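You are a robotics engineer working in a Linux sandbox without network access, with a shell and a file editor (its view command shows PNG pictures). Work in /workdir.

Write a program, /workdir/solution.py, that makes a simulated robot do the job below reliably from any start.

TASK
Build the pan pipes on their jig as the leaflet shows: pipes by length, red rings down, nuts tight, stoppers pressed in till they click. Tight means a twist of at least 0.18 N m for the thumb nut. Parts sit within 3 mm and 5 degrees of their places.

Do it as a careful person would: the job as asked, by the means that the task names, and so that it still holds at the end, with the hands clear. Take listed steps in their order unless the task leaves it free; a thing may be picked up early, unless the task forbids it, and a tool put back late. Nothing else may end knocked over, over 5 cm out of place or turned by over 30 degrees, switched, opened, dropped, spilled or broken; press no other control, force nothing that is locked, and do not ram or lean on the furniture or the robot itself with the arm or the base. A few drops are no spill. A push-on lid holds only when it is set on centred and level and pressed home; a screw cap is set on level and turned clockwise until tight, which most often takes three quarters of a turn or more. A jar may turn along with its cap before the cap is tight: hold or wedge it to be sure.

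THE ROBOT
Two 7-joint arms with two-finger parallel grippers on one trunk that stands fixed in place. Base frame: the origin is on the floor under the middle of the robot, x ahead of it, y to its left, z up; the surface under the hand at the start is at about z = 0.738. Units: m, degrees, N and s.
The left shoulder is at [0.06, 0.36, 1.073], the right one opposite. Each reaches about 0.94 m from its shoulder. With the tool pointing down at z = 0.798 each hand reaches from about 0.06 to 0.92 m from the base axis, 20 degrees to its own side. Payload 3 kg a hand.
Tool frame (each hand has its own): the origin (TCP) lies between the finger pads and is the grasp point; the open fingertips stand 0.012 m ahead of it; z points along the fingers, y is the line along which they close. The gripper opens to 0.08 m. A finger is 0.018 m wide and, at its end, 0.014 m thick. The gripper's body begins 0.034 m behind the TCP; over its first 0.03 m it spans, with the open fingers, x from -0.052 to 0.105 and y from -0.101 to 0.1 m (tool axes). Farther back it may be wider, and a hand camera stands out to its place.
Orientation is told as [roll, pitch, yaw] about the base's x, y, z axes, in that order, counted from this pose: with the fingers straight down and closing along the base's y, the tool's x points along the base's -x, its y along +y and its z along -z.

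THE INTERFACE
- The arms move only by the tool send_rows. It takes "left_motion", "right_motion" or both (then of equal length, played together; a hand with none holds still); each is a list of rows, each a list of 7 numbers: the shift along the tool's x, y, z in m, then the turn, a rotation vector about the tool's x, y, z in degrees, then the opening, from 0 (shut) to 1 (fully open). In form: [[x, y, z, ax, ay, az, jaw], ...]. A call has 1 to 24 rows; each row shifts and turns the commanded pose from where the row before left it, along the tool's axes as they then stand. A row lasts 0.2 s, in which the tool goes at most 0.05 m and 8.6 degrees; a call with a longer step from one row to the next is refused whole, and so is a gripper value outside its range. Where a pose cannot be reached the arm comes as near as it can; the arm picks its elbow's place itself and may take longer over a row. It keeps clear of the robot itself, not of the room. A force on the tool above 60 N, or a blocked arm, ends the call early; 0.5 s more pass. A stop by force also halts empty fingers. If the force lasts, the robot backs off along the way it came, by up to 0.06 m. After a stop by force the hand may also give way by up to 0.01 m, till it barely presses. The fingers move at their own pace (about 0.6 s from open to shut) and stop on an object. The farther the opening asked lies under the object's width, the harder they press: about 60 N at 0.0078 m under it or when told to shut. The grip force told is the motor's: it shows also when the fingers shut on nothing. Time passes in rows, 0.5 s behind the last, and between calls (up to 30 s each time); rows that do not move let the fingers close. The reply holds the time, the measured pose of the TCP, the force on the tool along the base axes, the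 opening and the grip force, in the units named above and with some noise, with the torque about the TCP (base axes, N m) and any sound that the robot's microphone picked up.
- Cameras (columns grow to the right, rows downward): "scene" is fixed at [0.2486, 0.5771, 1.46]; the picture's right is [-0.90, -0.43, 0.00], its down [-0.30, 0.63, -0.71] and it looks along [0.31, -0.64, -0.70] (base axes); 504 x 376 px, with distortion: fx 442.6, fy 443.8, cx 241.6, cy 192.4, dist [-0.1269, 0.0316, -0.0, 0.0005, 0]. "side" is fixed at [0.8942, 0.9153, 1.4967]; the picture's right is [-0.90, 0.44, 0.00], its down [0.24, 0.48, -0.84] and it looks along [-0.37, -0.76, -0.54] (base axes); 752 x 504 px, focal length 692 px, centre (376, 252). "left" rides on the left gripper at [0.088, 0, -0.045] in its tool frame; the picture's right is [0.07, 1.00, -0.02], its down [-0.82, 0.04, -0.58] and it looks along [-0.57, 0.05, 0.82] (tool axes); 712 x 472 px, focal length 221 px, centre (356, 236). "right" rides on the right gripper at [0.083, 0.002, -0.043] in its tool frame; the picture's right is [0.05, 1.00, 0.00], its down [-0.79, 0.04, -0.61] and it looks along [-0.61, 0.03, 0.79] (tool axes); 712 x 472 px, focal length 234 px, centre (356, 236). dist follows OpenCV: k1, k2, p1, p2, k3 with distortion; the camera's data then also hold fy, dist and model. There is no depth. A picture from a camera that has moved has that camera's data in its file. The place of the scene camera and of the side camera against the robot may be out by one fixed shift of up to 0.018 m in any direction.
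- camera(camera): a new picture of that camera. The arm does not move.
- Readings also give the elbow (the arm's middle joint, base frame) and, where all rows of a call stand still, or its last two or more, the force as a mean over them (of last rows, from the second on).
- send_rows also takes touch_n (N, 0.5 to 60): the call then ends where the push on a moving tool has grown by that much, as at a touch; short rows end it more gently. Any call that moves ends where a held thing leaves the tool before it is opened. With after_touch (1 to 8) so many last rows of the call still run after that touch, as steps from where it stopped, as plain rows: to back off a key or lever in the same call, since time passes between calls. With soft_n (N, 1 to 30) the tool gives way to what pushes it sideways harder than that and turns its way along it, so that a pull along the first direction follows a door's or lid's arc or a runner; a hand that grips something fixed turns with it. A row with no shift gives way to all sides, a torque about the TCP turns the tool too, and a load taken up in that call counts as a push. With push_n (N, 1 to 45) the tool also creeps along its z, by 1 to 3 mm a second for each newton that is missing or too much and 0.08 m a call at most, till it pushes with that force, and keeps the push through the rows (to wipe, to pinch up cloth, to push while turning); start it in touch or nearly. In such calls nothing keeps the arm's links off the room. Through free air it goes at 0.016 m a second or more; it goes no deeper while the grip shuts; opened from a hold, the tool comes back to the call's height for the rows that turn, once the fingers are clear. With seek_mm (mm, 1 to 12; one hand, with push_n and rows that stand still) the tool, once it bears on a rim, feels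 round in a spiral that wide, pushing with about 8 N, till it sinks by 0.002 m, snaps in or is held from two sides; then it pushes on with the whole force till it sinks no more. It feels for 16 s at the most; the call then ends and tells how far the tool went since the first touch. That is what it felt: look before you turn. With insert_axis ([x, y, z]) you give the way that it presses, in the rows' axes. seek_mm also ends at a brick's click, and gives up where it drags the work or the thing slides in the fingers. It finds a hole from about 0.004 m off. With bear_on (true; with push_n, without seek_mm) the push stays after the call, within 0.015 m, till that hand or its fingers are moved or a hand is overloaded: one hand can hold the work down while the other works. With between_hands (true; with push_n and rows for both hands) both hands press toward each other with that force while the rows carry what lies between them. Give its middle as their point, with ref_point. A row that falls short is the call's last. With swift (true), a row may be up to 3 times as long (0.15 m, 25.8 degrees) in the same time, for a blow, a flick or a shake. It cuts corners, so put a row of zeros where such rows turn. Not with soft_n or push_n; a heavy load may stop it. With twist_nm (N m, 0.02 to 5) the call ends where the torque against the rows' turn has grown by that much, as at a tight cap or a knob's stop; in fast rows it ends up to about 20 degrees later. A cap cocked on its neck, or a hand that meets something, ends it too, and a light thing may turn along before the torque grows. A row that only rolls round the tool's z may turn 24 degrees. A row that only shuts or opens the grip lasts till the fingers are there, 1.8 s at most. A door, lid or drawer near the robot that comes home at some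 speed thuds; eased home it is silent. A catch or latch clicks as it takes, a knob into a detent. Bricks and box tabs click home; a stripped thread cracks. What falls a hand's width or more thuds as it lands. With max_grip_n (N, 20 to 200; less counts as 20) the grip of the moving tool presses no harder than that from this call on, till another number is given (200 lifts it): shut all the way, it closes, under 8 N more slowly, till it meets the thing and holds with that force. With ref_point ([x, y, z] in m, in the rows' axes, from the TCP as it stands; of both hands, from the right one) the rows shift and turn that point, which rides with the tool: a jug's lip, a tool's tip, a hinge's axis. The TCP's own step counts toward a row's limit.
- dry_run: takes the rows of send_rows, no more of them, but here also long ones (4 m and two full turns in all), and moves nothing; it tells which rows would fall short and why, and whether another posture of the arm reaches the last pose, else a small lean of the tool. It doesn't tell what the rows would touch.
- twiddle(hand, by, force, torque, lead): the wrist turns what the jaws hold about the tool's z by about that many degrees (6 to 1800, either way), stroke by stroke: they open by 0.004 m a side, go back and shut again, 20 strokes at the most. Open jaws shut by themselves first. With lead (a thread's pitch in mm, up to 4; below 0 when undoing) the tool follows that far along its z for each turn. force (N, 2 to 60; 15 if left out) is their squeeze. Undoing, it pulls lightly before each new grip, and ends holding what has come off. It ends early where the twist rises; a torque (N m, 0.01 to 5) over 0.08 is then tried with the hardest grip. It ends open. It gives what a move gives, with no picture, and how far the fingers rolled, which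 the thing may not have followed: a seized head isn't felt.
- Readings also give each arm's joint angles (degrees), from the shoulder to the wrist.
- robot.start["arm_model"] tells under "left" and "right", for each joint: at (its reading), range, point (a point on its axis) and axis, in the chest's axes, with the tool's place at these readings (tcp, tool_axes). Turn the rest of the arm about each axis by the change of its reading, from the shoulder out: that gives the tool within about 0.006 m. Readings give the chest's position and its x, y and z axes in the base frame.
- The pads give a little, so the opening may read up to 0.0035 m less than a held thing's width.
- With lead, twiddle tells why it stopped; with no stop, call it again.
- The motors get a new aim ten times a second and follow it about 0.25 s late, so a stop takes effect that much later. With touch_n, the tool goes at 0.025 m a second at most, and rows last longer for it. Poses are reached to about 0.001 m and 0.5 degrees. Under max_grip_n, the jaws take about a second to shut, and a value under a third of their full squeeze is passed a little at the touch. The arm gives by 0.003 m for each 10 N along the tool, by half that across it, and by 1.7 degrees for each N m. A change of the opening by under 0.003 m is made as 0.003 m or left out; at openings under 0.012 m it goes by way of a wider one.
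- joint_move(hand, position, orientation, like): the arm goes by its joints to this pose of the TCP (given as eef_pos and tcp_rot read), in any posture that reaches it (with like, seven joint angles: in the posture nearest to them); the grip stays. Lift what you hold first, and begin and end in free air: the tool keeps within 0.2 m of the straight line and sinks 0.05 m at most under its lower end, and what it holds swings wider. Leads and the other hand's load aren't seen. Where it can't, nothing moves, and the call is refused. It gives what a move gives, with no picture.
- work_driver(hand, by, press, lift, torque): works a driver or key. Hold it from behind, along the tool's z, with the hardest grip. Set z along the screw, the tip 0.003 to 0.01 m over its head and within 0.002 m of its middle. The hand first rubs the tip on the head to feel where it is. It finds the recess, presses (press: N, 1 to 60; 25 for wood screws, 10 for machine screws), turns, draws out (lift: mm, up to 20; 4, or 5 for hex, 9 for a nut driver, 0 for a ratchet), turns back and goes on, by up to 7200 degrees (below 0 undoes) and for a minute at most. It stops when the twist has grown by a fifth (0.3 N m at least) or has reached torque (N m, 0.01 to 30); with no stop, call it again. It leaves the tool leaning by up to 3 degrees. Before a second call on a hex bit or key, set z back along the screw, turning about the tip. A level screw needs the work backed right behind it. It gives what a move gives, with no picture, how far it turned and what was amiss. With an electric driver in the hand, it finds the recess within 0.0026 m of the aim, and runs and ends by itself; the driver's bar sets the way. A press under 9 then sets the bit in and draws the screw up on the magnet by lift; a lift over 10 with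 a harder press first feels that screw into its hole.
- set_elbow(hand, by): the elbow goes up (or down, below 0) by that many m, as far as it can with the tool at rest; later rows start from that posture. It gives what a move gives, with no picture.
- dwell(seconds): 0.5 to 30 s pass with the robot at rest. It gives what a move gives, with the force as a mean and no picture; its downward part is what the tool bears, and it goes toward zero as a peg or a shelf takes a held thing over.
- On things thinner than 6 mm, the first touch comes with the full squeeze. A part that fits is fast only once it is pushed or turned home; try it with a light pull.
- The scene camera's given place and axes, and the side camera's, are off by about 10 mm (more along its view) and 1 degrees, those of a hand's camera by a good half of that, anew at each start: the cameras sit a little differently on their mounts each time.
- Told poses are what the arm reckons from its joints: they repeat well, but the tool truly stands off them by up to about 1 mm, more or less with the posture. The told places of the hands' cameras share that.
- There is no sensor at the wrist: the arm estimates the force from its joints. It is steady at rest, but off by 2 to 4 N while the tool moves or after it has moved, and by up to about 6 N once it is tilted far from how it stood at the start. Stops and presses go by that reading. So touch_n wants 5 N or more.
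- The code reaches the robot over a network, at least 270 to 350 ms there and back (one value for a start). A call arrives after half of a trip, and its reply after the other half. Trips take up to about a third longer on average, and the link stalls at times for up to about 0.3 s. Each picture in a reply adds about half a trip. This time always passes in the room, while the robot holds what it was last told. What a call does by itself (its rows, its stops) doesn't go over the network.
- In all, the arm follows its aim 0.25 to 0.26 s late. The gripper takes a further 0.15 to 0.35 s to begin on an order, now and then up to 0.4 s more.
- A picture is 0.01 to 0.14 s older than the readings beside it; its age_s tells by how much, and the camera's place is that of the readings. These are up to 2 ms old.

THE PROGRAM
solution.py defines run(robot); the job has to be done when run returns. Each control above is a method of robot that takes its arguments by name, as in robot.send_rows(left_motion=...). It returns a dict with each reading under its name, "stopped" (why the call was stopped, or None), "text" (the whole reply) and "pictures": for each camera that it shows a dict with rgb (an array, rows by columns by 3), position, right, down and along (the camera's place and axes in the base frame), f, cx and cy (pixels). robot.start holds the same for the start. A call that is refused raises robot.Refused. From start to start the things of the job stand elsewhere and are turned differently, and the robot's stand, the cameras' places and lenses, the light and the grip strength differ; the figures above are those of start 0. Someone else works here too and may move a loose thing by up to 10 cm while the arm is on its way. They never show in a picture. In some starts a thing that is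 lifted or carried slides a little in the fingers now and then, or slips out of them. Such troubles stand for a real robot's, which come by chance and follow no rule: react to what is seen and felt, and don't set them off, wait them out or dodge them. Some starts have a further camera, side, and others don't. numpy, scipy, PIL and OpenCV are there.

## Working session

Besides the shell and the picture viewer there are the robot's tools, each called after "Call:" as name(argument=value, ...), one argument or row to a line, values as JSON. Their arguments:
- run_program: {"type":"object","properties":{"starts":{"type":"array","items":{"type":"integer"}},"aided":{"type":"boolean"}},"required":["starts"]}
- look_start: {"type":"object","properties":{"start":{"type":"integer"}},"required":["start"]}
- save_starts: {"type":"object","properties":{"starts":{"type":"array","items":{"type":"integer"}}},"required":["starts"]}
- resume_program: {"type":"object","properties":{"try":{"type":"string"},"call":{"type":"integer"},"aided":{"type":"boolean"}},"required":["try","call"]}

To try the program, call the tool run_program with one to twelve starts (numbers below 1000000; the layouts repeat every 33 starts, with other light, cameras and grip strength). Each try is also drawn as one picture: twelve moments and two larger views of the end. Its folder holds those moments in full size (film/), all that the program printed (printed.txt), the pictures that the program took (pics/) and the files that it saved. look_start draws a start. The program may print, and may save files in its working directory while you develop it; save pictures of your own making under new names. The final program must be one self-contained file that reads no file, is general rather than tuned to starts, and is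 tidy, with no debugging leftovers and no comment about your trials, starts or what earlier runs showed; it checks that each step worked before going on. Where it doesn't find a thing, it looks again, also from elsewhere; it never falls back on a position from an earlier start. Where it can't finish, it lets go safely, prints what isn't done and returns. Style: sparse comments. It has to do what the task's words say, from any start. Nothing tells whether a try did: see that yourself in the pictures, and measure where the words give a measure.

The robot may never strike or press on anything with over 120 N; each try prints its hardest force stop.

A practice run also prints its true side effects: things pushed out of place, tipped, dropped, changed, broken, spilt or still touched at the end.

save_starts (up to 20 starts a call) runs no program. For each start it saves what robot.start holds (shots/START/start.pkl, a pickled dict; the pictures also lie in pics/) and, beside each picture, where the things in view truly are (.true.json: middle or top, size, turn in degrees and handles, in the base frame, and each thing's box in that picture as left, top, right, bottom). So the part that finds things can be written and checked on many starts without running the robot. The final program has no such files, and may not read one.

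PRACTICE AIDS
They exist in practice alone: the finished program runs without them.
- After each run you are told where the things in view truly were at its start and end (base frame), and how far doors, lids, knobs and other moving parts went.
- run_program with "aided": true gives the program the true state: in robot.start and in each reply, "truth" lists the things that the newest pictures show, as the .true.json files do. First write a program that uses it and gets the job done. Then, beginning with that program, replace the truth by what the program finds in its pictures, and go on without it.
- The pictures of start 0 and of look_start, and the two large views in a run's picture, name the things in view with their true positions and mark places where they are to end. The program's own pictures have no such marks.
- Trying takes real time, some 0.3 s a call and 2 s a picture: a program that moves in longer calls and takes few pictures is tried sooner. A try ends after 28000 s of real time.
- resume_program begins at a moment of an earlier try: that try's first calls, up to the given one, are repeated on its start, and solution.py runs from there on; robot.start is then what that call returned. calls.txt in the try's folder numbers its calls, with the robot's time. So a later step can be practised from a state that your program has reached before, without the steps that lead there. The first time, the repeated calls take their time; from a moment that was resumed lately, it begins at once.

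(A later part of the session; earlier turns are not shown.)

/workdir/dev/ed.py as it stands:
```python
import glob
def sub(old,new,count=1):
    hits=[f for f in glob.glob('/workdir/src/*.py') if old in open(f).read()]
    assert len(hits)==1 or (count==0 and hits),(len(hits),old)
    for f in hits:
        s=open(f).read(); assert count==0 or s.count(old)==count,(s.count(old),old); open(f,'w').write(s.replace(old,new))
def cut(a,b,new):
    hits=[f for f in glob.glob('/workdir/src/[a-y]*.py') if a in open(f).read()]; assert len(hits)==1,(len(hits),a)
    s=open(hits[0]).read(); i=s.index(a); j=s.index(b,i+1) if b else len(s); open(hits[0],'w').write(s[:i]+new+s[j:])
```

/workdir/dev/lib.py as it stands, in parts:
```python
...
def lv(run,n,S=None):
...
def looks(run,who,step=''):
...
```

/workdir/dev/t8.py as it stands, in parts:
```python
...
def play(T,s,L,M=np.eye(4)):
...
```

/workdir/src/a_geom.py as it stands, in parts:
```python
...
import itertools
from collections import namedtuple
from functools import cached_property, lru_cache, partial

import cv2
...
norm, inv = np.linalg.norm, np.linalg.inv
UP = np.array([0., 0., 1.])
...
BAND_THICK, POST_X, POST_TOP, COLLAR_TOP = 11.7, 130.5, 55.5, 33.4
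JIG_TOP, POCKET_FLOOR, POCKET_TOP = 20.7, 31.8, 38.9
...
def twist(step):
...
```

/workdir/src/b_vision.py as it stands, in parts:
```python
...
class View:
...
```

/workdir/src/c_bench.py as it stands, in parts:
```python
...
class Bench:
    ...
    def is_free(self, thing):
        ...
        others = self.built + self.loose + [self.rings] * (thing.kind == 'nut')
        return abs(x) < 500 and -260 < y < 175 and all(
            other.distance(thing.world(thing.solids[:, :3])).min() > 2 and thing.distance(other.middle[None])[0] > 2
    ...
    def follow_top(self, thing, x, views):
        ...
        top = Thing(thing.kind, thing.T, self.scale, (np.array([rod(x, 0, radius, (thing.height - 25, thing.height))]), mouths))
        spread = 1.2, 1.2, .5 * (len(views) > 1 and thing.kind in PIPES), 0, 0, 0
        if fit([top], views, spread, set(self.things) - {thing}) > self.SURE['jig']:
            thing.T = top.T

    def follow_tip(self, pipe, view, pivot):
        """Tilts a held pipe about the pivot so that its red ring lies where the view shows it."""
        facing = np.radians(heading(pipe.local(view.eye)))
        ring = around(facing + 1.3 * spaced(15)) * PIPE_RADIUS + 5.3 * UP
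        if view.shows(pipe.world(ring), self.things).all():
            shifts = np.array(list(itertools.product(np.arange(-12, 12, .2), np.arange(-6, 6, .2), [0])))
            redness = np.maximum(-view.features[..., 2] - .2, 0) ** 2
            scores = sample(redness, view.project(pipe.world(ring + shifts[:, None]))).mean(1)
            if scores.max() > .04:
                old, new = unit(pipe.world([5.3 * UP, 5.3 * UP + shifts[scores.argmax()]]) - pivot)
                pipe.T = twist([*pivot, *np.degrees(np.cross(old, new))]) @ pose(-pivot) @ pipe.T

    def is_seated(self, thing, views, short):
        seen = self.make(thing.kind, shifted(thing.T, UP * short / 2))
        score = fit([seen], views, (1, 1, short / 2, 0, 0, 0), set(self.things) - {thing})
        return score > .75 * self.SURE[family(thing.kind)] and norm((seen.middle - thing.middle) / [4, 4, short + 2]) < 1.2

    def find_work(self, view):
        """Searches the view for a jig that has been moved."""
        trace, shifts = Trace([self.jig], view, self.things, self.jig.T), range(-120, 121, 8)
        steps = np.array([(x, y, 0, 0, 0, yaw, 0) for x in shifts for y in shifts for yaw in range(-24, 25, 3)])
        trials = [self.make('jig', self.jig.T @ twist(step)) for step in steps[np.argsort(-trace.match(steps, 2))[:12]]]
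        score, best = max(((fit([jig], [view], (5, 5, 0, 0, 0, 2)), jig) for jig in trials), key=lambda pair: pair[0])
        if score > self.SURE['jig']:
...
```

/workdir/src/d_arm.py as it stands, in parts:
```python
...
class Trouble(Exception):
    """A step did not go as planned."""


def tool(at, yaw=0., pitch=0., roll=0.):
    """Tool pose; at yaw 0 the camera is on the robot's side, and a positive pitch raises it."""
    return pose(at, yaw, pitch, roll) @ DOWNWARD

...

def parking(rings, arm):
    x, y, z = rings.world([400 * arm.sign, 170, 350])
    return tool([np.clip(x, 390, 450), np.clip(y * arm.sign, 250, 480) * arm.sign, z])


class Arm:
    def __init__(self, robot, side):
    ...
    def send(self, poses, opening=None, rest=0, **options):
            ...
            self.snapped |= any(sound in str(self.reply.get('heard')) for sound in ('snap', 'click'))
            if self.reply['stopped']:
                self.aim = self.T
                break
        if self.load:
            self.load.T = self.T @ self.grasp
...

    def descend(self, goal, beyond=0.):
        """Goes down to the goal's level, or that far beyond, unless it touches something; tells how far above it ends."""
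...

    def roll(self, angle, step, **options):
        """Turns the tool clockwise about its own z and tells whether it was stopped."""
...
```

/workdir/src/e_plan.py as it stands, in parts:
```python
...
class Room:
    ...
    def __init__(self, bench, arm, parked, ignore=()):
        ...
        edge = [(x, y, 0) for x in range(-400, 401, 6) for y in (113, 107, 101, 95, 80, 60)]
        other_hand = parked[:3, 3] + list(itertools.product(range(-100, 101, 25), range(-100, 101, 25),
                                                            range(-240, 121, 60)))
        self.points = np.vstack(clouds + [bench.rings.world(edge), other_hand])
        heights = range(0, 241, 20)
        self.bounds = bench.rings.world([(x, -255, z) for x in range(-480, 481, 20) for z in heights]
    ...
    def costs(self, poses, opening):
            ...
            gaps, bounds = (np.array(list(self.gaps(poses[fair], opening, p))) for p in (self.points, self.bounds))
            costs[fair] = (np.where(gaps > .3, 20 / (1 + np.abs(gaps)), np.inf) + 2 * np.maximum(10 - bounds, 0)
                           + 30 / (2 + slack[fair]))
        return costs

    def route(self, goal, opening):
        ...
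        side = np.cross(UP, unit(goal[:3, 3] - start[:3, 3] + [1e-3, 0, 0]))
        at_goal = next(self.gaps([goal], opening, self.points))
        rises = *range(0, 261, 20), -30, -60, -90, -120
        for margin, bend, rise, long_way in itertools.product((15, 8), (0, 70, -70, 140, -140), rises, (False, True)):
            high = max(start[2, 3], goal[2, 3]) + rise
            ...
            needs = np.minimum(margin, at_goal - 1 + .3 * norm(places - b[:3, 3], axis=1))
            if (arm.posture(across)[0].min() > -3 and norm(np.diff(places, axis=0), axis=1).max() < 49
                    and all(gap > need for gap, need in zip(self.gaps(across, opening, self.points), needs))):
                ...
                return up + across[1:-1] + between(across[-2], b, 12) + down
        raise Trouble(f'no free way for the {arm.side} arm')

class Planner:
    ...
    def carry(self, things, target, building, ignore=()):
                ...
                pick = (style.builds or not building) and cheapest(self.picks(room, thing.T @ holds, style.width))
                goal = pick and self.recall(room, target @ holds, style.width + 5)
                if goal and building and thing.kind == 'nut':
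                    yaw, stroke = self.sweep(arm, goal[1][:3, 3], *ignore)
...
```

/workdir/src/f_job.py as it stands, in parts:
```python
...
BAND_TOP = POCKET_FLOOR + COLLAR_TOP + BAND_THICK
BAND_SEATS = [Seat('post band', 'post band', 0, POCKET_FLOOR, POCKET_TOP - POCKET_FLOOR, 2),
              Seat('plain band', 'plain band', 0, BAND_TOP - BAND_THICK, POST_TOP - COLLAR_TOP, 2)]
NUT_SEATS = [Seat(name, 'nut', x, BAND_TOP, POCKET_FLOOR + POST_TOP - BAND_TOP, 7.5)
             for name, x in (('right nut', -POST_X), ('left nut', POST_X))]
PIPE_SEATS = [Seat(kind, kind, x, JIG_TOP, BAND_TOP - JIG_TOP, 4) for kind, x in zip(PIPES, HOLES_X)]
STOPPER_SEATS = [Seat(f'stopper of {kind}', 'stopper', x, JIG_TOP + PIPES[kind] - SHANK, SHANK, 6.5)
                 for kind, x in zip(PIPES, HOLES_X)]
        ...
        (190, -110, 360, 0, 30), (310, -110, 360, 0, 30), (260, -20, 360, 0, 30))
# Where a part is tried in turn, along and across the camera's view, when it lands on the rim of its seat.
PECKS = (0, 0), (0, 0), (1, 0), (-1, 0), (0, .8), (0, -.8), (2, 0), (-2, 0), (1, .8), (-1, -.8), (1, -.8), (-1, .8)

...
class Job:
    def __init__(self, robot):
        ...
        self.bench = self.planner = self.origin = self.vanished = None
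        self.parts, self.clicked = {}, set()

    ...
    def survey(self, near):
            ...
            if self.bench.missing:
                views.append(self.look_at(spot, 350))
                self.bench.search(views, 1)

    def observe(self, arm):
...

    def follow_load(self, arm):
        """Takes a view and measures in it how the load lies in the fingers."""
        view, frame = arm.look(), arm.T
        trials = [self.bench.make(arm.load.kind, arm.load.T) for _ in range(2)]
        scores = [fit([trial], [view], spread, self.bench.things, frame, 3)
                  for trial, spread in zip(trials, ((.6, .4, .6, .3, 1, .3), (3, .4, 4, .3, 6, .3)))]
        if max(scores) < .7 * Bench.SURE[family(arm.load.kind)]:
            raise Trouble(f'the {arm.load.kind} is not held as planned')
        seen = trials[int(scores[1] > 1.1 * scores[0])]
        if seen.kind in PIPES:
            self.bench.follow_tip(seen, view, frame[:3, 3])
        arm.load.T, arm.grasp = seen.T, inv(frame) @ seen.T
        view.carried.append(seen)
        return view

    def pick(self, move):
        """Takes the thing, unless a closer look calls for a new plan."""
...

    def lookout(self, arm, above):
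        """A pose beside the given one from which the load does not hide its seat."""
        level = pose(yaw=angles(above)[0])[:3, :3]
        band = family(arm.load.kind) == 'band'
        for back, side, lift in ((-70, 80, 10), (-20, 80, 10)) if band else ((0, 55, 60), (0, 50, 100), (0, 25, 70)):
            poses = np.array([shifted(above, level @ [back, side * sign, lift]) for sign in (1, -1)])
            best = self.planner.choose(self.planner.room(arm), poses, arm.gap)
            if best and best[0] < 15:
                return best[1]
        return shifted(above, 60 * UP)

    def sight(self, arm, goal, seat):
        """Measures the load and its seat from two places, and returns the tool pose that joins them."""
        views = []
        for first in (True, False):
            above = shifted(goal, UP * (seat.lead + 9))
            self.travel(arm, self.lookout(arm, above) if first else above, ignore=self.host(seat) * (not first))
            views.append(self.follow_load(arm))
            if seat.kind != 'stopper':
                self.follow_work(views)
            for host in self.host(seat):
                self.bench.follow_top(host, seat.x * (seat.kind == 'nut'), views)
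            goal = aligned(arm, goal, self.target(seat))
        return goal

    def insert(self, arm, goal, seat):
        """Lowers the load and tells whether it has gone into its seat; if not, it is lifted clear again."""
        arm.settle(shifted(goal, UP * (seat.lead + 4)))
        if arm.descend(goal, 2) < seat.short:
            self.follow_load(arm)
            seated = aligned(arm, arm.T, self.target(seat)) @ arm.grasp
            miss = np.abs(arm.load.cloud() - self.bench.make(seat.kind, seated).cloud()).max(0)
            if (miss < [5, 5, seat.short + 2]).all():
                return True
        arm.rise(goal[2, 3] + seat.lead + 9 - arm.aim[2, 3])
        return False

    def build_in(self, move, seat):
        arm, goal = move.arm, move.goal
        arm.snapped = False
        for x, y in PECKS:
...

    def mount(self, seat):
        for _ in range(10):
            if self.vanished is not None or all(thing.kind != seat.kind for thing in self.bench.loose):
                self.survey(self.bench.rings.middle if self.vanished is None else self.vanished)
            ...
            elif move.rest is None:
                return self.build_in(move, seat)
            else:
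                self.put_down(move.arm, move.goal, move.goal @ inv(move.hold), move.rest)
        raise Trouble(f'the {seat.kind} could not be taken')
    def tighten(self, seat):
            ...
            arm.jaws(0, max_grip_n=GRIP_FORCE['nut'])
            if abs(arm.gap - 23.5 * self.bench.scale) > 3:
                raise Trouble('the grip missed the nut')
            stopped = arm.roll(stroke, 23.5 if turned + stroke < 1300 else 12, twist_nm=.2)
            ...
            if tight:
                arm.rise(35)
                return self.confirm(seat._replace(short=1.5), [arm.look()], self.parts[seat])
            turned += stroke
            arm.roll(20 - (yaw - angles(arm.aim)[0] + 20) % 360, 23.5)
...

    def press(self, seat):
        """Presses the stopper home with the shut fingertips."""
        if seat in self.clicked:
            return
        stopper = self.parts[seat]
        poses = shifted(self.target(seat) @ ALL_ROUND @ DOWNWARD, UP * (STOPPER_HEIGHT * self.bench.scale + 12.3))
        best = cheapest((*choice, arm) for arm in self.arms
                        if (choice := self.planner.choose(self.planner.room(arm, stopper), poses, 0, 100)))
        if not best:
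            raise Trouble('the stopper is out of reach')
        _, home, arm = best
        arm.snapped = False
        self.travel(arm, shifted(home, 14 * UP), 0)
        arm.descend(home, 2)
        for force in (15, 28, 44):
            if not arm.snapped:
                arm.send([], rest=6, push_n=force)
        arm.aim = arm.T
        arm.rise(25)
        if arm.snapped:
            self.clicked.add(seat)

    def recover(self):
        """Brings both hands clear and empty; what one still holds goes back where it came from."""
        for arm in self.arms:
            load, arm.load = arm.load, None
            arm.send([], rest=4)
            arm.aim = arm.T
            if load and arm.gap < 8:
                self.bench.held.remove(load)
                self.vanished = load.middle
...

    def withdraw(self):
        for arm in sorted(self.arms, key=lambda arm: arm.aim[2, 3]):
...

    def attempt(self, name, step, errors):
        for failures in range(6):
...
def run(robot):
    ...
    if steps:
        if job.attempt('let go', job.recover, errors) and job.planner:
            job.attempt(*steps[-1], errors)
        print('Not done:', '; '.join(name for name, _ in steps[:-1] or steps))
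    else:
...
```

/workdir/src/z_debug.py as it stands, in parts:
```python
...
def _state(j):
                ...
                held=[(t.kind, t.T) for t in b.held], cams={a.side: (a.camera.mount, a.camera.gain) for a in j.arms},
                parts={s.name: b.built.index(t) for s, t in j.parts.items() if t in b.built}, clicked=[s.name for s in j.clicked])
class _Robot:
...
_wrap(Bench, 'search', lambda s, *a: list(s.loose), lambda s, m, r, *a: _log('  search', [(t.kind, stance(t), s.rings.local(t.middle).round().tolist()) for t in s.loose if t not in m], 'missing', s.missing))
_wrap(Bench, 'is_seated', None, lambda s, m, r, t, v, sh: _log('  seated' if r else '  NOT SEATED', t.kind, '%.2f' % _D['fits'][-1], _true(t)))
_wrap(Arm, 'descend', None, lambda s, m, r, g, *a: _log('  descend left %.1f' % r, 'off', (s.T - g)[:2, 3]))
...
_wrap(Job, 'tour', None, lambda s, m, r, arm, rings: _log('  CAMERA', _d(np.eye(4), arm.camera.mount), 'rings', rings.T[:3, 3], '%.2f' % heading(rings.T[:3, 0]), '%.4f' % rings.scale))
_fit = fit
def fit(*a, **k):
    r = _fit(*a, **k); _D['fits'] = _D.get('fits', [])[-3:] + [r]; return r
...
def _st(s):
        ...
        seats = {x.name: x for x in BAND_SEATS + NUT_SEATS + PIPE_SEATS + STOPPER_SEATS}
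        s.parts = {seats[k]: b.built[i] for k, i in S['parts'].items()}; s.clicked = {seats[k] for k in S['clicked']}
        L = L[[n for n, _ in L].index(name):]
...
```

View /tmp/m.png

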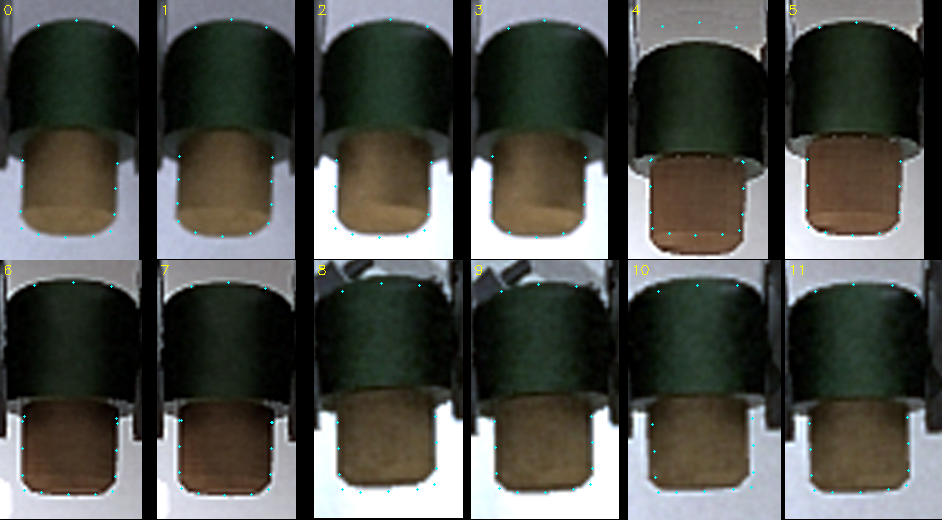

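```bash
cd /workdir/dev && cat > t21.py <<'E'
from lib import *
ims=[]
for run in ('012_start0','012_start14','012_start8'):
  for i in range(1,9):
    L=looks(run,'follow_load',f'fit the stopper of pipe {i}')
    pairs=[]
    for n in L:
        v,b=lv(run,n)
        pipe=[t for t in b.built if t.kind==f'pipe {i}'][0]
        top=pipe.world([0,0,pipe.height]); d=b.held[0].T[:3,3]-top
        if norm(d[:2])<8 and 4<d[2]<14 and n-1 in L: pairs.append(n)
    for n in pairs[:2]:
        v0,b0=lv(run,n-1); v,b=lv(run,n); v0.carried.append(b0.held[0]); v.carried.append(b.held[0])
        pipe=[t for t in b.built if t.kind==f'pipe {i}'][0]
        nom=pose(b.jig.world([HOLES_X[i-1],0,JIG_TOP]),heading(b.jig.T[:3,0]))
        mk=lambda: Thing(pipe.kind,nom,b.scale,(np.array([rod(0,0,PIPE_RADIUS,(pipe.height-25,pipe.height))]),pipe.holes))
        sc=set(b.things)-{pipe}
        t=mk(); fr=pose(t.middle,heading(nom[:3,0])); tr=[Trace([t],w,sc,fr) for w in (v0,v)]
        G=np.array([(x,y,z,0,0,0,0) for x in np.arange(-6,6.1,.3) for y in np.arange(-5,5.1,.25) for z in np.arange(-2.5,3,.25)])
        S=np.concatenate([sum(q.match(g) for q in tr) for g in np.array_split(G,4)])/(sum(q.weight.sum() for q in tr)+2)
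        out=f'{run[4:]} p{i} pitch {angles(v.tool)[1]:.0f} grid {G[S.argmax(),:3]} {S.max():.2f}'
        for sp in ((2,2,1),(1.2,1.2,.7)):
            t=mk(); s=fit([t],[v0,v],(*sp,0,0,0),sc,rounds=3); out+=f' | {(inv(nom)@t.T)[:3,3].round(1)} {s:.2f}'
        print(out)
E
OMP_NUM_THREADS=1 python3 t21.py
```

```text
start0 p1 pitch 4 grid [1.5  0.   1.25] 0.70 | [ 1.6 -0.   1.1] 0.70 | [ 1.6 -0.1  1. ] 0.70
start0 p2 pitch 2 grid [ 0.3  -0.25  1.5 ] 0.52 | [-1.  -0.9 -0.5] 0.52 | [-0.8 -0.7 -0.1] 0.52
start0 p2 pitch 4 grid [ 0.3  -0.25  1.75] 0.57 | [-0.3 -0.6  0.5] 0.58 | [-0.3 -0.7  0.3] 0.58
start0 p3 pitch -59 grid [ 2.4  -0.25  1.25] 0.60 | [ 2.5 -0.1  1.3] 0.51 | [ 2.5 -0.1  1.2] 0.51
start0 p4 pitch -60 grid [ 0.9  -1.75  2.5 ] 0.58 | [ 0.9 -1.8  2.4] 0.60 | [ 0.9 -1.8  2.4] 0.60
start0 p4 pitch -61 grid [2.4  0.   1.25] 0.55 | [ 2.  -0.1  1.4] 0.53 | [ 2.  -0.1  1.4] 0.53
start14 p1 pitch 3 grid [ 0.3  -1.25  0.  ] 0.63 | [ 0.3 -1.3  0. ] 0.64 | [ 0.3 -1.3  0. ] 0.64
start14 p2 pitch -50 grid [-1.2   0.75  1.25] 0.58 | [-1.2  0.7  1.2] 0.57 | [-1.2  0.7  1.2] 0.57
start14 p2 pitch -62 grid [-3.  2.  2.] 0.48 | [-0.9  0.7  1. ] 0.50 | [-0.9  0.7  0.9] 0.50
start14 p3 pitch 2 grid [-0.3   0.75  0.5 ] 0.60 | [-0.5  0.8  0.8] 0.60 | [-0.4  0.8  0.7] 0.60
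start14 p4 pitch 1 grid [-0.3   0.25  0.  ] 0.55 | [-0.4  0.3  0.2] 0.55 | [-0.4  0.3  0.1] 0.55
start14 p5 pitch 4 grid [-1.5   0.75  2.  ] 0.58 | [-1.3  0.7  1.7] 0.57 | [-1.2  0.7  1.6] 0.57
start14 p6 pitch -44 grid [-0.    0.75  1.  ] 0.54 | [-0.4  0.9  1.2] 0.54 | [-0.4  0.9  1.2] 0.54
start14 p6 pitch -44 grid [0.3  0.25 1.25] 0.41 | [-3.1  2.1  2.2] 0.37 | [-1.9  1.6  1.4] 0.35
start8 p1 pitch 3 grid [ 0.6   0.25 -0.5 ] 0.60 | [ 0.7  0.5 -0.2] 0.61 | [ 0.7  0.5 -0.2] 0.61
start8 p2 pitch 3 grid [ 1.5   0.25 -0.75] 0.52 | [ 1.2  0.4 -0.4] 0.55 | [ 1.2  0.4 -0.4] 0.55
start8 p3 pitch 3 grid [0.9  0.25 0.5 ] 0.56 | [0.7 0.3 0.7] 0.56 | [0.8 0.2 0.6] 0.56
start8 p4 pitch -48 grid [1.2  0.25 0.  ] 0.53 | [ 1.2  0.3 -0. ] 0.53 | [ 1.1  0.3 -0. ] 0.53
start8 p5 pitch 3 grid [0.6  0.25 0.75] 0.52 | [0.6 0.3 0.7] 0.53 | [0.7 0.2 0.6] 0.53
start8 p6 pitch -48 grid [ 0.9 -0.5  0.5] 0.55 | [ 0.8 -0.5  0.5] 0.56 | [ 0.8 -0.6  0.5] 0.56
start8 p7 pitch -45 grid [-3.   2.   2.5] 0.50 | [0.3 0.2 0.6] 0.50 | [0.4 0.2 0.5] 0.50
start8 p8 pitch -44 grid [0.3 0.  0.5] 0.52 | [ 0.4 -0.   0.5] 0.50 | [ 0.4 -0.   0.5] 0.50
```

```bash
cd /workdir/dev && cat > e30.py <<'E'
from ed import *
cut("def parking(rings, arm):","class Arm:",'''def parking(rings, arm):
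    return tool([335, 450 * arm.sign, rings.T[2, 3] + 360])


''')
sub('''            if self.reply['stopped']:
                self.aim = self.T
                break
''','''            if self.reply['stopped'] or i + 24 < len(rows) and apart(poses[i + 24], self.T, 15, 8):
                self.aim = self.T
                break
''')
cut("    def descend(self, goal","    def roll(",'''    def descend(self, goal, beyond=0., forces=(6, 8)):
        """Goes down to the goal's level, or that far beyond, unless it touches something; tells how far above it ends."""
        for force in forces:
            depth, marks = self.height_over(goal) + beyond, [0.]
            while marks[-1] < depth:
                marks.append(min(marks[-1] + (4 if 5 < marks[-1] < depth - 10 else 1.4), depth))
            touched = self.send([shifted(self.aim, -UP * mark) for mark in marks[1:]], touch_n=force)
            if not touched or self.height_over(goal) < 2:
                break
        return self.height_over(goal)

    def height_over(self, goal):
        return self.T[2, 3] - goal[2, 3]

    def rub(self, radius):
        """Presses lightly and circles, so that a load that rests on the rim of its seat drops in."""
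        low, shares = shifted(self.aim, -3 * UP), np.linspace(0, 1, 45)
        spiral = around(shares * 7 * np.pi) * radius * np.minimum(.3 + shares, 1)[:, None]
        self.send([shifted(low, shift) @ pose(yaw=.5 * np.sin(share * 4 * np.pi)) for shift, share in zip(spiral, shares)]
                  + [low], rest=1)
        self.aim = self.T

    def push(self, floor):
        """Presses ever harder until something snaps or the tool sinks under the floor, and tells the level that it reached."""
        start = self.T
        for force in (15, 25, 35, 45):
            self.send([shifted(self.aim, (start - self.T)[:3, 3] * [1, 1, 0])], rest=5, push_n=force)
            if self.snapped or self.T[2, 3] < floor:
                break
        else:
            self.send([shifted(self.aim, -3.5 * UP)], rest=3)
        level = self.T[2, 3]
        self.send(between(self.aim, shifted(self.aim, 50 * UP), 8), rest=1)
        self.aim = self.T
        return level

''')
# room
sub('''        other_hand = parked[:3, 3] + list(itertools.product(range(-100, 101, 25), range(-100, 101, 25),
                                                            range(-240, 121, 60)))
        self.points = np.vstack(clouds + [bench.rings.world(edge), other_hand])
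''','''        other_arm = parked[:3, 3] + list(itertools.product(range(-245, 116, 45), range(-120, 121, 40), range(-90, 361, 45)))
        self.points = np.vstack(clouds + [bench.rings.world(edge), other_arm])
''')
sub('''            costs[fair] = (np.where(gaps > .3, 20 / (1 + np.abs(gaps)), np.inf) + 2 * np.maximum(10 - bounds, 0)
                           + 30 / (2 + slack[fair]))
''','''            raised = self.arm.posture(shifted(poses[fair], 90 * UP))[0]
            costs[fair] = (np.where(gaps > .3, 20 / (1 + np.abs(gaps)), np.inf) + 2 * np.maximum(10 - bounds, 0)
                           + 30 / (2 + slack[fair]) + np.maximum(2 - raised, 0))
''')
sub('''        at_goal = next(self.gaps([goal], opening, self.points))
''','''        at_start, at_goal = self.gaps([start, goal], opening, self.points)
        least_slack = min(0, *arm.posture([start, goal])[0]) - 3
''')
sub("itertools.product((15, 8), (0, 70","itertools.product((15, 8, 4), (0, 70")
sub('''            if (arm.posture(across)[0].min() > -3 and norm(''','''            if margin < 8:
                needs = np.minimum(needs, at_start - 1 + .2 * norm(places - a[:3, 3], axis=1))
            if (arm.posture(across)[0].min() > least_slack and norm(''')
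sub('''                goal = pick and self.recall(room, target @ holds, style.width + 5)
''','''                if building and thing.kind in PIPES:  # from the left, the longer pipes would hide its tip
                    holds = holds[holds[:, 1, 1] > -.8]
                goal = pick and self.recall(room, target @ holds, style.width + 5)
''')
# bench
sub("-260 < y < 175","-230 < y < 175")
sub('''        spread = 1.2, 1.2, .5 * (len(views) > 1 and thing.kind in PIPES), 0, 0, 0
        if fit([top], views, spread, set(self.things) - {thing}) > self.SURE['jig']:
''','''        spread = 1.2, 1.2, .7 * (thing.kind in PIPES), 0, 0, 0
        if fit([top], views, spread, set(self.things) - {thing}, rounds=3) > self.SURE['jig']:
''')
cut("    def follow_tip(","    def find_work(",'''    def follow_tip(self, pipe, view, pivot):
        """Tilts a held pipe about the pivot so that its red ring lies where the view shows it, if it does."""
        facing = np.radians(heading(pipe.local(view.eye)))
        ring = around(facing + 1.3 * spaced(15)) * PIPE_RADIUS + 5.3 * UP
        ring = ring[view.shows(pipe.world(ring), self.things)]
        if len(ring) < 10:
            return False
        shifts = np.array(list(itertools.product(np.arange(-12, 12, .2), np.arange(-6, 6, .2), [0])))
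        redness = np.maximum(-view.features[..., 2] - .2, 0) ** 2
        scores = sample(redness, view.project(pipe.world(ring + shifts[:, None]))).mean(1)
        if scores.max() > .04:
            old, new = unit(pipe.world([5.3 * UP, 5.3 * UP + shifts[scores.argmax()]]) - pivot)
            pipe.T = twist([*pivot, *np.degrees(np.cross(old, new))]) @ pose(-pivot) @ pipe.T
        return True

    def is_seated(self, thing, view):
        """False only if the view shows the thing's place, but not the thing."""
        seen, others = self.make(thing.kind, thing.T), set(self.things) - {thing}
        score = fit([seen], [view], (1.2, 1.2, 1.5, 0, 0, 0), others)
        return (score > .75 * self.SURE[family(thing.kind)] and norm(seen.middle - thing.middle) < 6
                or Trace([thing], view, others).share < .25)

''')
# job
sub("POCKET_TOP - POCKET_FLOOR, 2),","POCKET_TOP - POCKET_FLOOR, 3.3),")
sub("POST_TOP - COLLAR_TOP, 2)]","POST_TOP - COLLAR_TOP, 3.3)]")
sub("POST_TOP - BAND_TOP, 7.5)","POST_TOP - BAND_TOP, 8.5)")
sub("BAND_TOP - JIG_TOP, 4) for","BAND_TOP - JIG_TOP, 9) for")
sub("SHANK, SHANK, 6.5)","SHANK, SHANK, 7)")
sub("(2, 0), (-2, 0), (1, .8), (-1, -.8), (1, -.8), (-1, .8)","(2, 0), (-2, 0), (3.2, 0), (-3.2, 0)")
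sub("self.parts, self.clicked = {}, set()","self.parts = {}")
sub("from collections import namedtuple\n","from collections import namedtuple\nfrom contextlib import suppress\n")
sub('''                views.append(self.look_at(spot, 350))
                self.bench.search(views, 1)
''','''                with suppress(NoWay):
                    views.append(self.look_at(spot, 350))
                    self.bench.search(views, 1)
''')
sub('''    """A step did not go as planned."""
''','''    """A step did not go as planned."""


class NoWay(Trouble):
    """There is no free way to a pose; nothing has moved."""
''')
sub("raise Trouble(f'no free way","raise NoWay(f'no free way")
cut("    def follow_load(","    def pick(",'''    def follow_load(self, arm):
        """Takes a view and measures in it how the load lies in the fingers: about as it was taken, or slid."""
        view, load, frame = arm.look(), arm.load, pose(arm.T[:3, 3], angles(arm.T)[0])
        free = (0, 1, 1, 0, 0, 0) if load.kind == 'stopper' else 1
        trials = [self.bench.make(load.kind, load.T) for _ in range(2)]
        scores = [fit([trial], [view], np.multiply(spread, free), self.bench.things, frame, 3)
                  for trial, spread in zip(trials, ((.6, .4, .6, .3, 1, .3), (3, .4, 4, .3, 6, .3)))]
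        if max(scores) < .7 * Bench.SURE[family(load.kind)]:
            raise Trouble(f'the {load.kind} is not held as planned')
        seen = trials[int(scores[1] > 1.1 * scores[0])]
        if load.kind not in PIPES or self.bench.follow_tip(seen, view, frame[:3, 3]):
            load.T, arm.grasp = seen.T, inv(arm.T) @ seen.T
        view.carried.append(self.bench.make(load.kind, load.T))
        return view

''')
cut("    def lookout(","    def mount(",'''    def lookout(self, arm, above):
        """A pose beside the given one from which the load does not hide its seat."""
        level, room, found = pose(yaw=angles(above)[0]), self.planner.room(arm), [(np.inf, above)]
        for rank, (back, side, lift) in enumerate(BAND_LOOKOUTS if family(arm.load.kind) == 'band' else LOOKOUTS):
            poses = np.array([shifted(above, apply(level, [back, side * sign, lift])) for sign in (1, -1)])
            if best := self.planner.choose(room, poses, arm.gap):
                found.append((best[0] + 6 * rank, best[1]))
        return cheapest(found)[1]

    def sight(self, arm, goal, seat):
        """Measures the load and its seat from two places, and returns the tool pose that joins them."""
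        views = []
        for first in (True, False):
            above = shifted(goal, UP * (seat.lead + 9))
            self.travel(arm, self.lookout(arm, above) if first else above, ignore=[] if first else self.host(seat))
            views.append(self.follow_load(arm))
            if seat.kind != 'stopper':
                self.follow_work(views)
            for host in [] if first else self.host(seat):
                self.bench.follow_top(host, seat.x * (seat.kind == 'nut'), views)
            goal = aligned(arm, goal, self.target(seat))
        return goal

    def insert(self, arm, goal, seat):
        """Lowers the load and tells whether it has gone into its seat; if not, it is lifted clear again."""
        arm.settle(shifted(goal, UP * (seat.lead + 4)))
        left = arm.descend(goal, 4)
        if seat.kind == 'stopper' and 4 < left < seat.lead:
            left = arm.descend(goal, 6, (14,))
        if family(seat.kind) == 'band':
            if left > 2:
                arm.rub(3)
                arm.descend(goal, 4)
            self.follow_load(arm)
            left = max(arm.height_over(goal), arm.load.world([[POST_X, 0, 0], [-POST_X, 0, 0]])[:, 2].max()
                       - self.target(seat)[2, 3] - 1)
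        if left >= seat.short:
            arm.rise(goal[2, 3] + seat.lead + 9 - arm.aim[2, 3])
        return left < seat.short

    def build_in(self, move, seat):
        arm, goal = move.arm, move.goal
        for x, y in PECKS:
            goal = self.sight(arm, goal, seat)
            if apart(goal, move.goal, np.inf, 25):
                raise Trouble(f'the {seat.kind} has turned in the fingers')
            if self.insert(arm, shifted(goal, apply(pose(yaw=angles(goal)[0]), [x, y, 0])), seat):
                self.parts[seat] = move.thing
                self.let_go(arm, self.target(seat), self.bench.built)
                return self.host(seat) or self.confirm(seat, arm.look())
        raise Trouble(f'the {seat.kind} does not go in')

    def confirm(self, seat, view):
        """A part that is not seen on its seat is looked for; if it turns up elsewhere, its step has failed."""
        bench, thing = self.bench, self.parts[seat]
        if not bench.is_seated(thing, view):
            bench.built.remove(self.parts.pop(seat))
            self.survey(thing.middle)
            if any(other.kind == thing.kind and norm(other.middle - thing.middle) > 8 for other in bench.loose):
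                raise Trouble(f'the {seat.kind} did not stay in its place')
            bench.loose = [other for other in bench.loose if other.kind != thing.kind]
            bench.built.append(thing)
            self.parts[seat] = thing

    def give_up(self, seat):
        """The fingers have found the seat empty, so its part has to be looked for."""
        self.vanished = self.parts[seat].middle
        self.bench.built.remove(self.parts.pop(seat))
        raise Trouble(f'the {seat.kind} did not stay in its place')

''')
sub('''            if abs(arm.gap - 23.5 * self.bench.scale) > 3:
                raise''','''            if arm.gap < 12:
                self.give_up(seat)
            if abs(arm.gap - 23.5 * self.bench.scale) > 3:
                raise''')
sub('''                arm.rise(35)
                return self.confirm(seat._replace(short=1.5), [arm.look()], self.parts[seat])
''','''                return arm.rise(35)
''')
cut("    def press(","    def recover(",'''    def press(self, seat):
        """Presses the stopper home with the shut fingertips, unless it has clicked already."""
        if any(arm.snapped for arm in self.arms):
            return
        poses = shifted(self.target(seat) @ ALL_ROUND @ DOWNWARD, UP * (STOPPER_HEIGHT * self.bench.scale + 12.3))
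        best = cheapest((*choice, arm) for arm in self.arms
                        if (choice := self.planner.choose(self.planner.room(arm, self.parts[seat]), poses, 0, 100)))
        if not best:
            raise Trouble('the stopper is out of reach')
        _, home, arm = best
        self.travel(arm, shifted(home, 16 * UP), 0)
        arm.settle(shifted(home, 12 * UP), 1.5)
        arm.descend(home, 2)
        left = arm.push(home[2, 3] - 6) - home[2, 3]
        if left < -6:
            self.give_up(seat)
        if left > 3 and not arm.snapped:
            raise Trouble('the stopper does not go home')

    def fit_part(self, seat):
        if seat not in self.parts:
            for arm in self.arms:
                arm.snapped = False
            self.mount(seat)
        if seat.kind == 'nut':
            self.tighten(seat)
        if seat.kind == 'stopper':
            self.press(seat)

''')
cut("    def withdraw(","    def attempt(",'''    def release(self):
        """Sets what a hand still holds down right under it."""
        for arm in self.arms:
            if arm.load:
                arm.descend(at_level(arm.aim, self.bench.mat))
                self.let_go(arm, arm.load.T, self.bench.loose)

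    def withdraw(self):
        for arm in sorted(self.arms, key=lambda arm: arm.aim[2, 3]):
            self.park(arm)

    def steps(self):
        yield 'find the work', self.locate
        for seat in BAND_SEATS + NUT_SEATS + PIPE_SEATS + STOPPER_SEATS:
            yield f'fit the {seat.name}', partial(self.fit_part, seat)
        yield 'bring the hands clear', self.withdraw

''')
sub('''        if job.attempt('let go', job.recover, errors) and job.planner:
            job.attempt(*steps[-1], errors)
''','''        for step in (job.recover, job.release, job.withdraw) if job.planner else ():
            with suppress(*errors):
                step()
''')
# debug
sub(", clicked=[s.name for s in j.clicked])",")")
sub("; s.clicked = {seats[k] for k in S['clicked']}","")
sub("lambda s, m, r, t, v, sh: _log('  seated'","lambda s, m, r, t, v: _log('  seated'")
sub("_fit = fit\n","""_wrap(Arm, 'rub', None, lambda s, m, r, *a: _log('  rub'))
_wrap(Arm, 'push', None, lambda s, m, r, fl: _log('  pushed %.1f' % (r - fl - 6), s.snapped))
_fit = fit
""")
E
python3 e30.py && python3 - <<'E'
s=open('/workdir/dev/sm').read()
s=s.replace("    elif k=='END'","    elif k=='rub': out[-1]+=' rub'\n    elif k=='pushed': out[-1]+=' p'+w[3]+w[4][0]\n    elif k=='END'")
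open('/workdir/dev/sm','w').write(s)
E
python3 build.py; cat fake.py; grep -n "opening < 5" ../src/f_job.py
```

```text
1590 lines
from lib import *
class R: pass
def mkarms(Ts):
    r=R(); r.start={}
    for s,T in Ts.items(): r.start.update({s+'_eef_pos':T[:3,3]/1000,s+'_tcp_rot':angles(T)[::-1],s+'_finger_gap':.03})
    return [Arm(r,s) for s in Ts]
if __name__=='__main__':
  v,B=lv('011_start14',57)
  A=mkarms({'right':tool([400,-400,1100]),'left':tool([400,400,1100])}); P=Planner(B,A)
  for a in A: a.aim=parking(B.rings,a); print(a.aim[:3,3],a.posture(a.aim)[0])
  for sp in [(x, -90, 0) for x in (-330, -210, -70, 70, 210, 330)] + [(x, 70, 0) for x in (-280, -100, 100, 280)]:
    g=eye_over(B.rings.world(sp),350); print(sp,g[:3,3].round(),[(a.posture(a.within_reach(g))[0].round(),round(next(P.room(a).gaps([a.within_reach(g)],80,P.room(a).points)))) for a in A])
346:            if not arm.load and arm.opening < 5 < arm.gap:
```

```bash
cd /workdir/dev && python3 - <<'E'
from ed import *
sub("arm.opening < 5 < arm.gap","arm.opening < 2 < arm.gap")
sub('''                self.let_go(arm, self.target(seat), self.bench.built)
                return self.host(seat) or self.confirm(seat, arm.look())
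''','''                return self.let_go(arm, self.target(seat), self.bench.built)
''')
sub('''                return self.build_in(move, seat)
''','''                self.build_in(move, seat)
                return move.arm
''')
cut("    def fit_part(","    def recover(",'''    def fit_part(self, seat):
        if seat not in self.parts:
            for arm in self.arms:
                arm.snapped = False
            arm = self.mount(seat)
            if not self.host(seat):
                self.confirm(seat, arm.look())
        if seat.kind == 'nut':
            self.tighten(seat)
        if seat.kind == 'stopper':
            self.press(seat)

''')
sub('''    def mount(self, seat):
''','''    def mount(self, seat):
        """Brings a part to the seat, if need be by way of a rest on the mat, and returns the arm that did it."""
''')
sub('''# Where a part is tried''','''# Where a laden hand looks at the seat from: toward the seat, sideways and up.
LOOKOUTS = (0, 55, 60), (0, 50, 100), (0, 25, 70), (0, 55, 5), (0, 0, 35)
BAND_LOOKOUTS = (-70, 80, 10), (-20, 80, 10), (0, 0, 50)
# Where a part is tried''')
E
python3 build.py; OMP_NUM_THREADS=1 python3 fake.py; cat t8.py | head -40
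```

```text
1596 lines
[ 335.   -450.   1111.28] [18.67]
[ 335.    450.   1111.28] [18.67]
(-330, -90, 0) [ 666. -355. 1019.] [(array([26.]), 20), (array([8.]), 20)]
(-210, -90, 0) [ 676. -238. 1019.] [(array([17.]), 20), (array([7.]), 20)]
(-70, -90, 0) [ 688. -101. 1019.] [(array([7.]), 20), (array([8.]), 20)]
(70, -90, 0) [ 699.   35. 1019.] [(array([7.]), 20), (array([8.]), 20)]
(210, -90, 0) [ 711.  171. 1019.] [(array([7.]), 20), (array([8.]), 20)]
(330, -90, 0) [ 721.  288. 1019.] [(array([8.]), 20), (array([8.]), 20)]
(-280, 70, 0) [ 515. -293. 1019.] [(array([57.]), 20), (array([7.]), 20)]
(-100, 70, 0) [ 530. -117. 1019.] [(array([56.]), 20), (array([12.]), 20)]
(100, 70, 0) [ 546.   77. 1019.] [(array([18.]), 20), (array([54.]), 20)]
(280, 70, 0) [ 561.  253. 1019.] [(array([8.]), 20), (array([54.]), 20)]
from lib import *
cv2.setNumThreads(1)
class R: start={f'{h}_{k}':v for h in('left','right') for k,v in(('eef_pos',[.5,0,1]),('tcp_rot',[0,0,0]),('finger_gap',.08))}
def bench(st):
    f=f'/workdir/dev/bench{st}.pkl'
    if not os.path.exists(f):
        V,r=load5(st); fit([r],V[2:9],(1,1,1,0,0,.3,.5)); B=Bench(r); B.search([V[2],V[7],V[8],V[9],V[15],V[16],V[17]])
        pickle.dump((r.T,r.scale,[(t.kind,t.T) for t in B.loose]),open(f,'wb'))
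    T,s,L=pickle.load(open(f,'rb')); return T,s,L
def play(T,s,L,M=np.eye(4)):
    B=Bench(Thing('rings',M@T,s)); B.loose=[B.make(k,M@t) for k,t in L]; A=[Arm(R,'right'),Arm(R,'left')]; P=Planner(B,A)
    for a in A: a.aim=P.parking(a)
    J=B.jig.T; steps=[('post band',[0,0,32]),('plain band',[0,0,65.7]),('nut',[-130.7,0,77.4]),('nut',[130.7,0,77.4])]+[(k,[x,0,20.7]) for k,x in zip(PIPES,HOLES_X)]+[('stopper',[x,0,20.7+l-SHANK]) for l,x in zip(PIPES.values(),HOLES_X)]
    out=[]
    for i,(k,at) in enumerate(steps):
        seat=J@pose(np.array(at)*s); ign=[B.built[i-7]] if k=='stopper' else []; t0=time.time(); txt=''
        for n in range(5):
            m=P.plan(k,seat,*ign)
            if not m: txt+='NONE'; th=[t for t in B.loose if t.kind==k][0]; B.loose.remove(th); th.T=seat; B.built.append(th); break
            a=m.arm; a.aim=m.thing.T@m.hold; B.loose.remove(m.thing); a.load=m.thing; a.grasp=inv(m.hold)
            try: nr=len(P.room(a).route(shifted(m.goal,UP*(66 if k in PIPES and m.rest is None else 30)),m.opening))
            except Trouble: nr=-1
            a.load=None; a.aim=m.goal; y,p,_=angles(m.goal)
            txt+=(m.thing.kind+':' if m.thing.kind!=k else '')+'%s%.0f/%.0f c%.0f'%(a.side[0].upper(),y,p,m.cost)+(' NOROUTE' if nr<0 else '')+('>' if m.rest is not None else '')
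            if m.rest is None: m.thing.T=seat; B.built.append(m.thing); break
            m.thing.T=m.rest; B.loose.append(m.thing)
        out.append(txt+(' %.0fs'%(time.time()-t0) if time.time()-t0>4 else ''))
    return out
if __name__=='__main__':
  for st in map(int,sys.argv[1:]):
    T,s,L=bench(st); o=play(T,s,L); print(st,T[:2,3].round(),'|',', '.join(o[:4]),'\n   ',', '.join(o[4:12]),'\n   ',', '.join(o[12:]))
```

```bash
cd /workdir/dev && sed -i 's/P.parking(a)/parking(B.rings,a)/; s/if k==.stopper. else \[\]; t0/if k=="stopper" else [B.built[1]] if k=="nut" else []; t0/' t8.py && python3 - <<'E'
s=open('t8.py').read()
i=s.index("if __name__")
open('t8.py','w').write(s[:i]+'''if __name__=='__main__':
  for st in map(int,sys.argv[1:]):
    T,s,L=bench(st); o=play(T,s,L); print(st,T[:2,3].round(),'rests',sum(x.count('>') for x in o),[(i,x) for i,x in enumerate(o) if 'NO' in x or max(map(int,re.findall(r' c(\\d+)',x)))>22],flush=True)
''')
E
export OMP_NUM_THREADS=1; (timeout 560 python3 t8.py 1 3 4 7 8 14 > /tmp/a.txt 2>&1 & timeout 560 python3 t8.py 17 18 33 36 43 67 > /tmp/b.txt 2>&1; wait); cat /tmp/a.txt /tmp/b.txt | cut -c1-400
```

```text
1 [626.  11.] rests 6 [(7, 'L65/-18 c24'), (11, 'L65/0 c24'), (13, 'R95/-48 c25'), (18, 'L-115/-12 c33>R80/-48 c11 17s'), (19, 'R5/0 c43>R95/-48 c10 12s')]
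3 [511. -90.] rests 6 [(16, 'R-52/0 c26>R83/-43 c11 19s'), (17, 'R-67/0 c29>R98/-43 c12 16s'), (18, 'R128/-12 c37>R83/-43 c11 15s'), (19, 'R-67/0 c26>R83/-48 c11 9s')]
4 [608.  55.] rests 7 [(19, 'R134/0 c25>R104/-48 c13 10s')]
7 [488.  -6.] rests 7 [(6, 'R90/-18 c14 NOROUTE'), (19, 'R-91/3 c25>R90/-48 c12 9s')]
8 [ 500. -123.] rests 5 [(19, 'R70/0 c26>R85/-48 c10 8s')]
14 [591. -26.] rests 4 [(19, 'L-5/0 c23>R85/-48 c10 8s')]
17 [509.  22.] rests 9 []
18 [582. 123.] rests 6 [(7, 'L67/-18 c25'), (13, 'R97/-48 c17 NOROUTE'), (18, 'R-23/0 c26>R82/-48 c11 16s'), (19, 'L-68/-12 c27>R97/-48 c10 10s')]
33 [505. -12.] rests 5 [(19, 'R97/0 c23>R82/-48 c11 9s')]
36 [510. -91.] rests 6 [(16, 'R-52/0 c27>R83/-43 c11 20s'), (17, 'R-67/0 c29>R98/-43 c12 18s'), (18, 'R128/-12 c38>R98/-48 c11 16s'), (19, 'L-82/-12 c27>R83/-48 c10 9s')]
43 [ 432. -208.] rests 8 [(1, 'NONE'), (16, 'L-75/3 c26>R76/-43 c11 12s'), (17, 'L-44/0 c32>R91/-43 c12 11s'), (18, 'L-89/-15 c33>R76/0 c5'), (19, 'R76/-15 c27')]
```

```bash
cd /workdir/dev && cat > t22.py <<'E'
from t8 import *
T,s,L=bench(43); B=Bench(Thing('rings',T,s)); B.loose=[B.make(k,t) for k,t in L]; A=[Arm(R,'right'),Arm(R,'left')]; P=Planner(B,A)
for a in A: a.aim=parking(B.rings,a)
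for k in ('post band','plain band'):
  th=[t for t in B.loose if t.kind==k][0]; print(k,th.middle,B.rings.local(th.middle))
  for a in A:
    room=P.room(a,th)
    for st in styles(k,s,1)[:15:3]:
        ps=th.T@ALL_ROUND[::12]@st.hold
        print(a.side,st.hold[:3,3],[angles(p)[0].round() for p in ps],a.posture(ps)[0],np.array(list(room.gaps(ps,st.width+3.5,room.points))),np.array(list(room.gaps(ps,st.width+3.5,room.points[:-693]))))
E
OMP_NUM_THREADS=1 python3 t22.py
```

```text
post band [412.57 -13.27 782.93] [180.76  65.63  34.41]
right [0. 0. 8.] [np.float64(83.0), np.float64(-97.0)] [ 69.59 -19.53] [2.47 2.47] [2.47 2.47]
right [23.  0.  8.] [np.float64(83.0), np.float64(-97.0)] [ 78.44 -21.28] [2.51 2.42] [2.51 2.42]
right [-23.    0.   10.5] [np.float64(83.0), np.float64(-97.0)] [ 60.65 -17.91] [4.92 5.01] [4.92 5.01]
right [46.  0.  8.] [np.float64(83.0), np.float64(-97.0)] [ 87.48 -23.17] [2.55 2.38] [2.55 2.38]
right [-46.    0.   10.5] [np.float64(83.0), np.float64(-97.0)] [ 52.27 -16.4 ] [4.88 5.05] [4.88 5.05]
left [0. 0. 8.] [np.float64(83.0), np.float64(-97.0)] [-20.71  79.01] [2.47 2.47] [2.47 2.47]
left [23.  0.  8.] [np.float64(83.0), np.float64(-97.0)] [-18.7   86.27] [2.51 2.42] [2.51 2.42]
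left [-23.    0.   10.5] [np.float64(83.0), np.float64(-97.0)] [-22.61  71.75] [4.92 5.01] [4.92 5.01]
left [46.  0.  8.] [np.float64(83.0), np.float64(-97.0)] [-16.57  93.82] [2.55 2.38] [2.55 2.38]
left [-46.    0.   10.5] [np.float64(83.0), np.float64(-97.0)] [-24.41  65.13] [4.88 5.05] [4.88 5.05]
plain band [ 315.66 -355.05  760.84] [-168.12   75.34   12.71]
right [0. 0. 8.] [np.float64(76.0), np.float64(-104.0)] [-41.56 -41.56] [2.68 2.68] [2.68 2.68]
right [23.  0.  8.] [np.float64(76.0), np.float64(-104.0)] [-38.56 -43.72] [2.68 2.68] [2.68 2.68]
right [-23.    0.   10.5] [np.float64(76.0), np.float64(-104.0)] [-44.38 -39.19] [5.18 5.18] [5.18 5.18]
right [46.  0.  8.] [np.float64(76.0), np.float64(-104.0)] [-34.76 -45.  ] [2.68 2.67] [2.68 2.67]
right [-46.    0.   10.5] [np.float64(76.0), np.float64(-104.0)] [-45.67 -35.37] [5.17 5.18] [5.17 5.18]
left [0. 0. 8.] [np.float64(76.0), np.float64(-104.0)] [-14.86  14.86] [-33.07 -33.07] [2.68 2.68]
left [23.  0.  8.] [np.float64(76.0), np.float64(-104.0)] [-15.86   5.37] [-34.98 -34.98] [2.68 2.68]
left [-23.    0.   10.5] [np.float64(76.0), np.float64(-104.0)] [-13.92  24.43] [-37.48 -37.48] [5.18 5.18]
left [46.  0.  8.] [np.float64(76.0), np.float64(-104.0)] [-16.9   -4.23] [-25.13 -33.19] [2.68 2.67]
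left [-46.    0.   10.5] [np.float64(76.0), np.float64(-104.0)] [-13.02  33.7 ] [-33.19 -25.13] [5.17 5.18]
```

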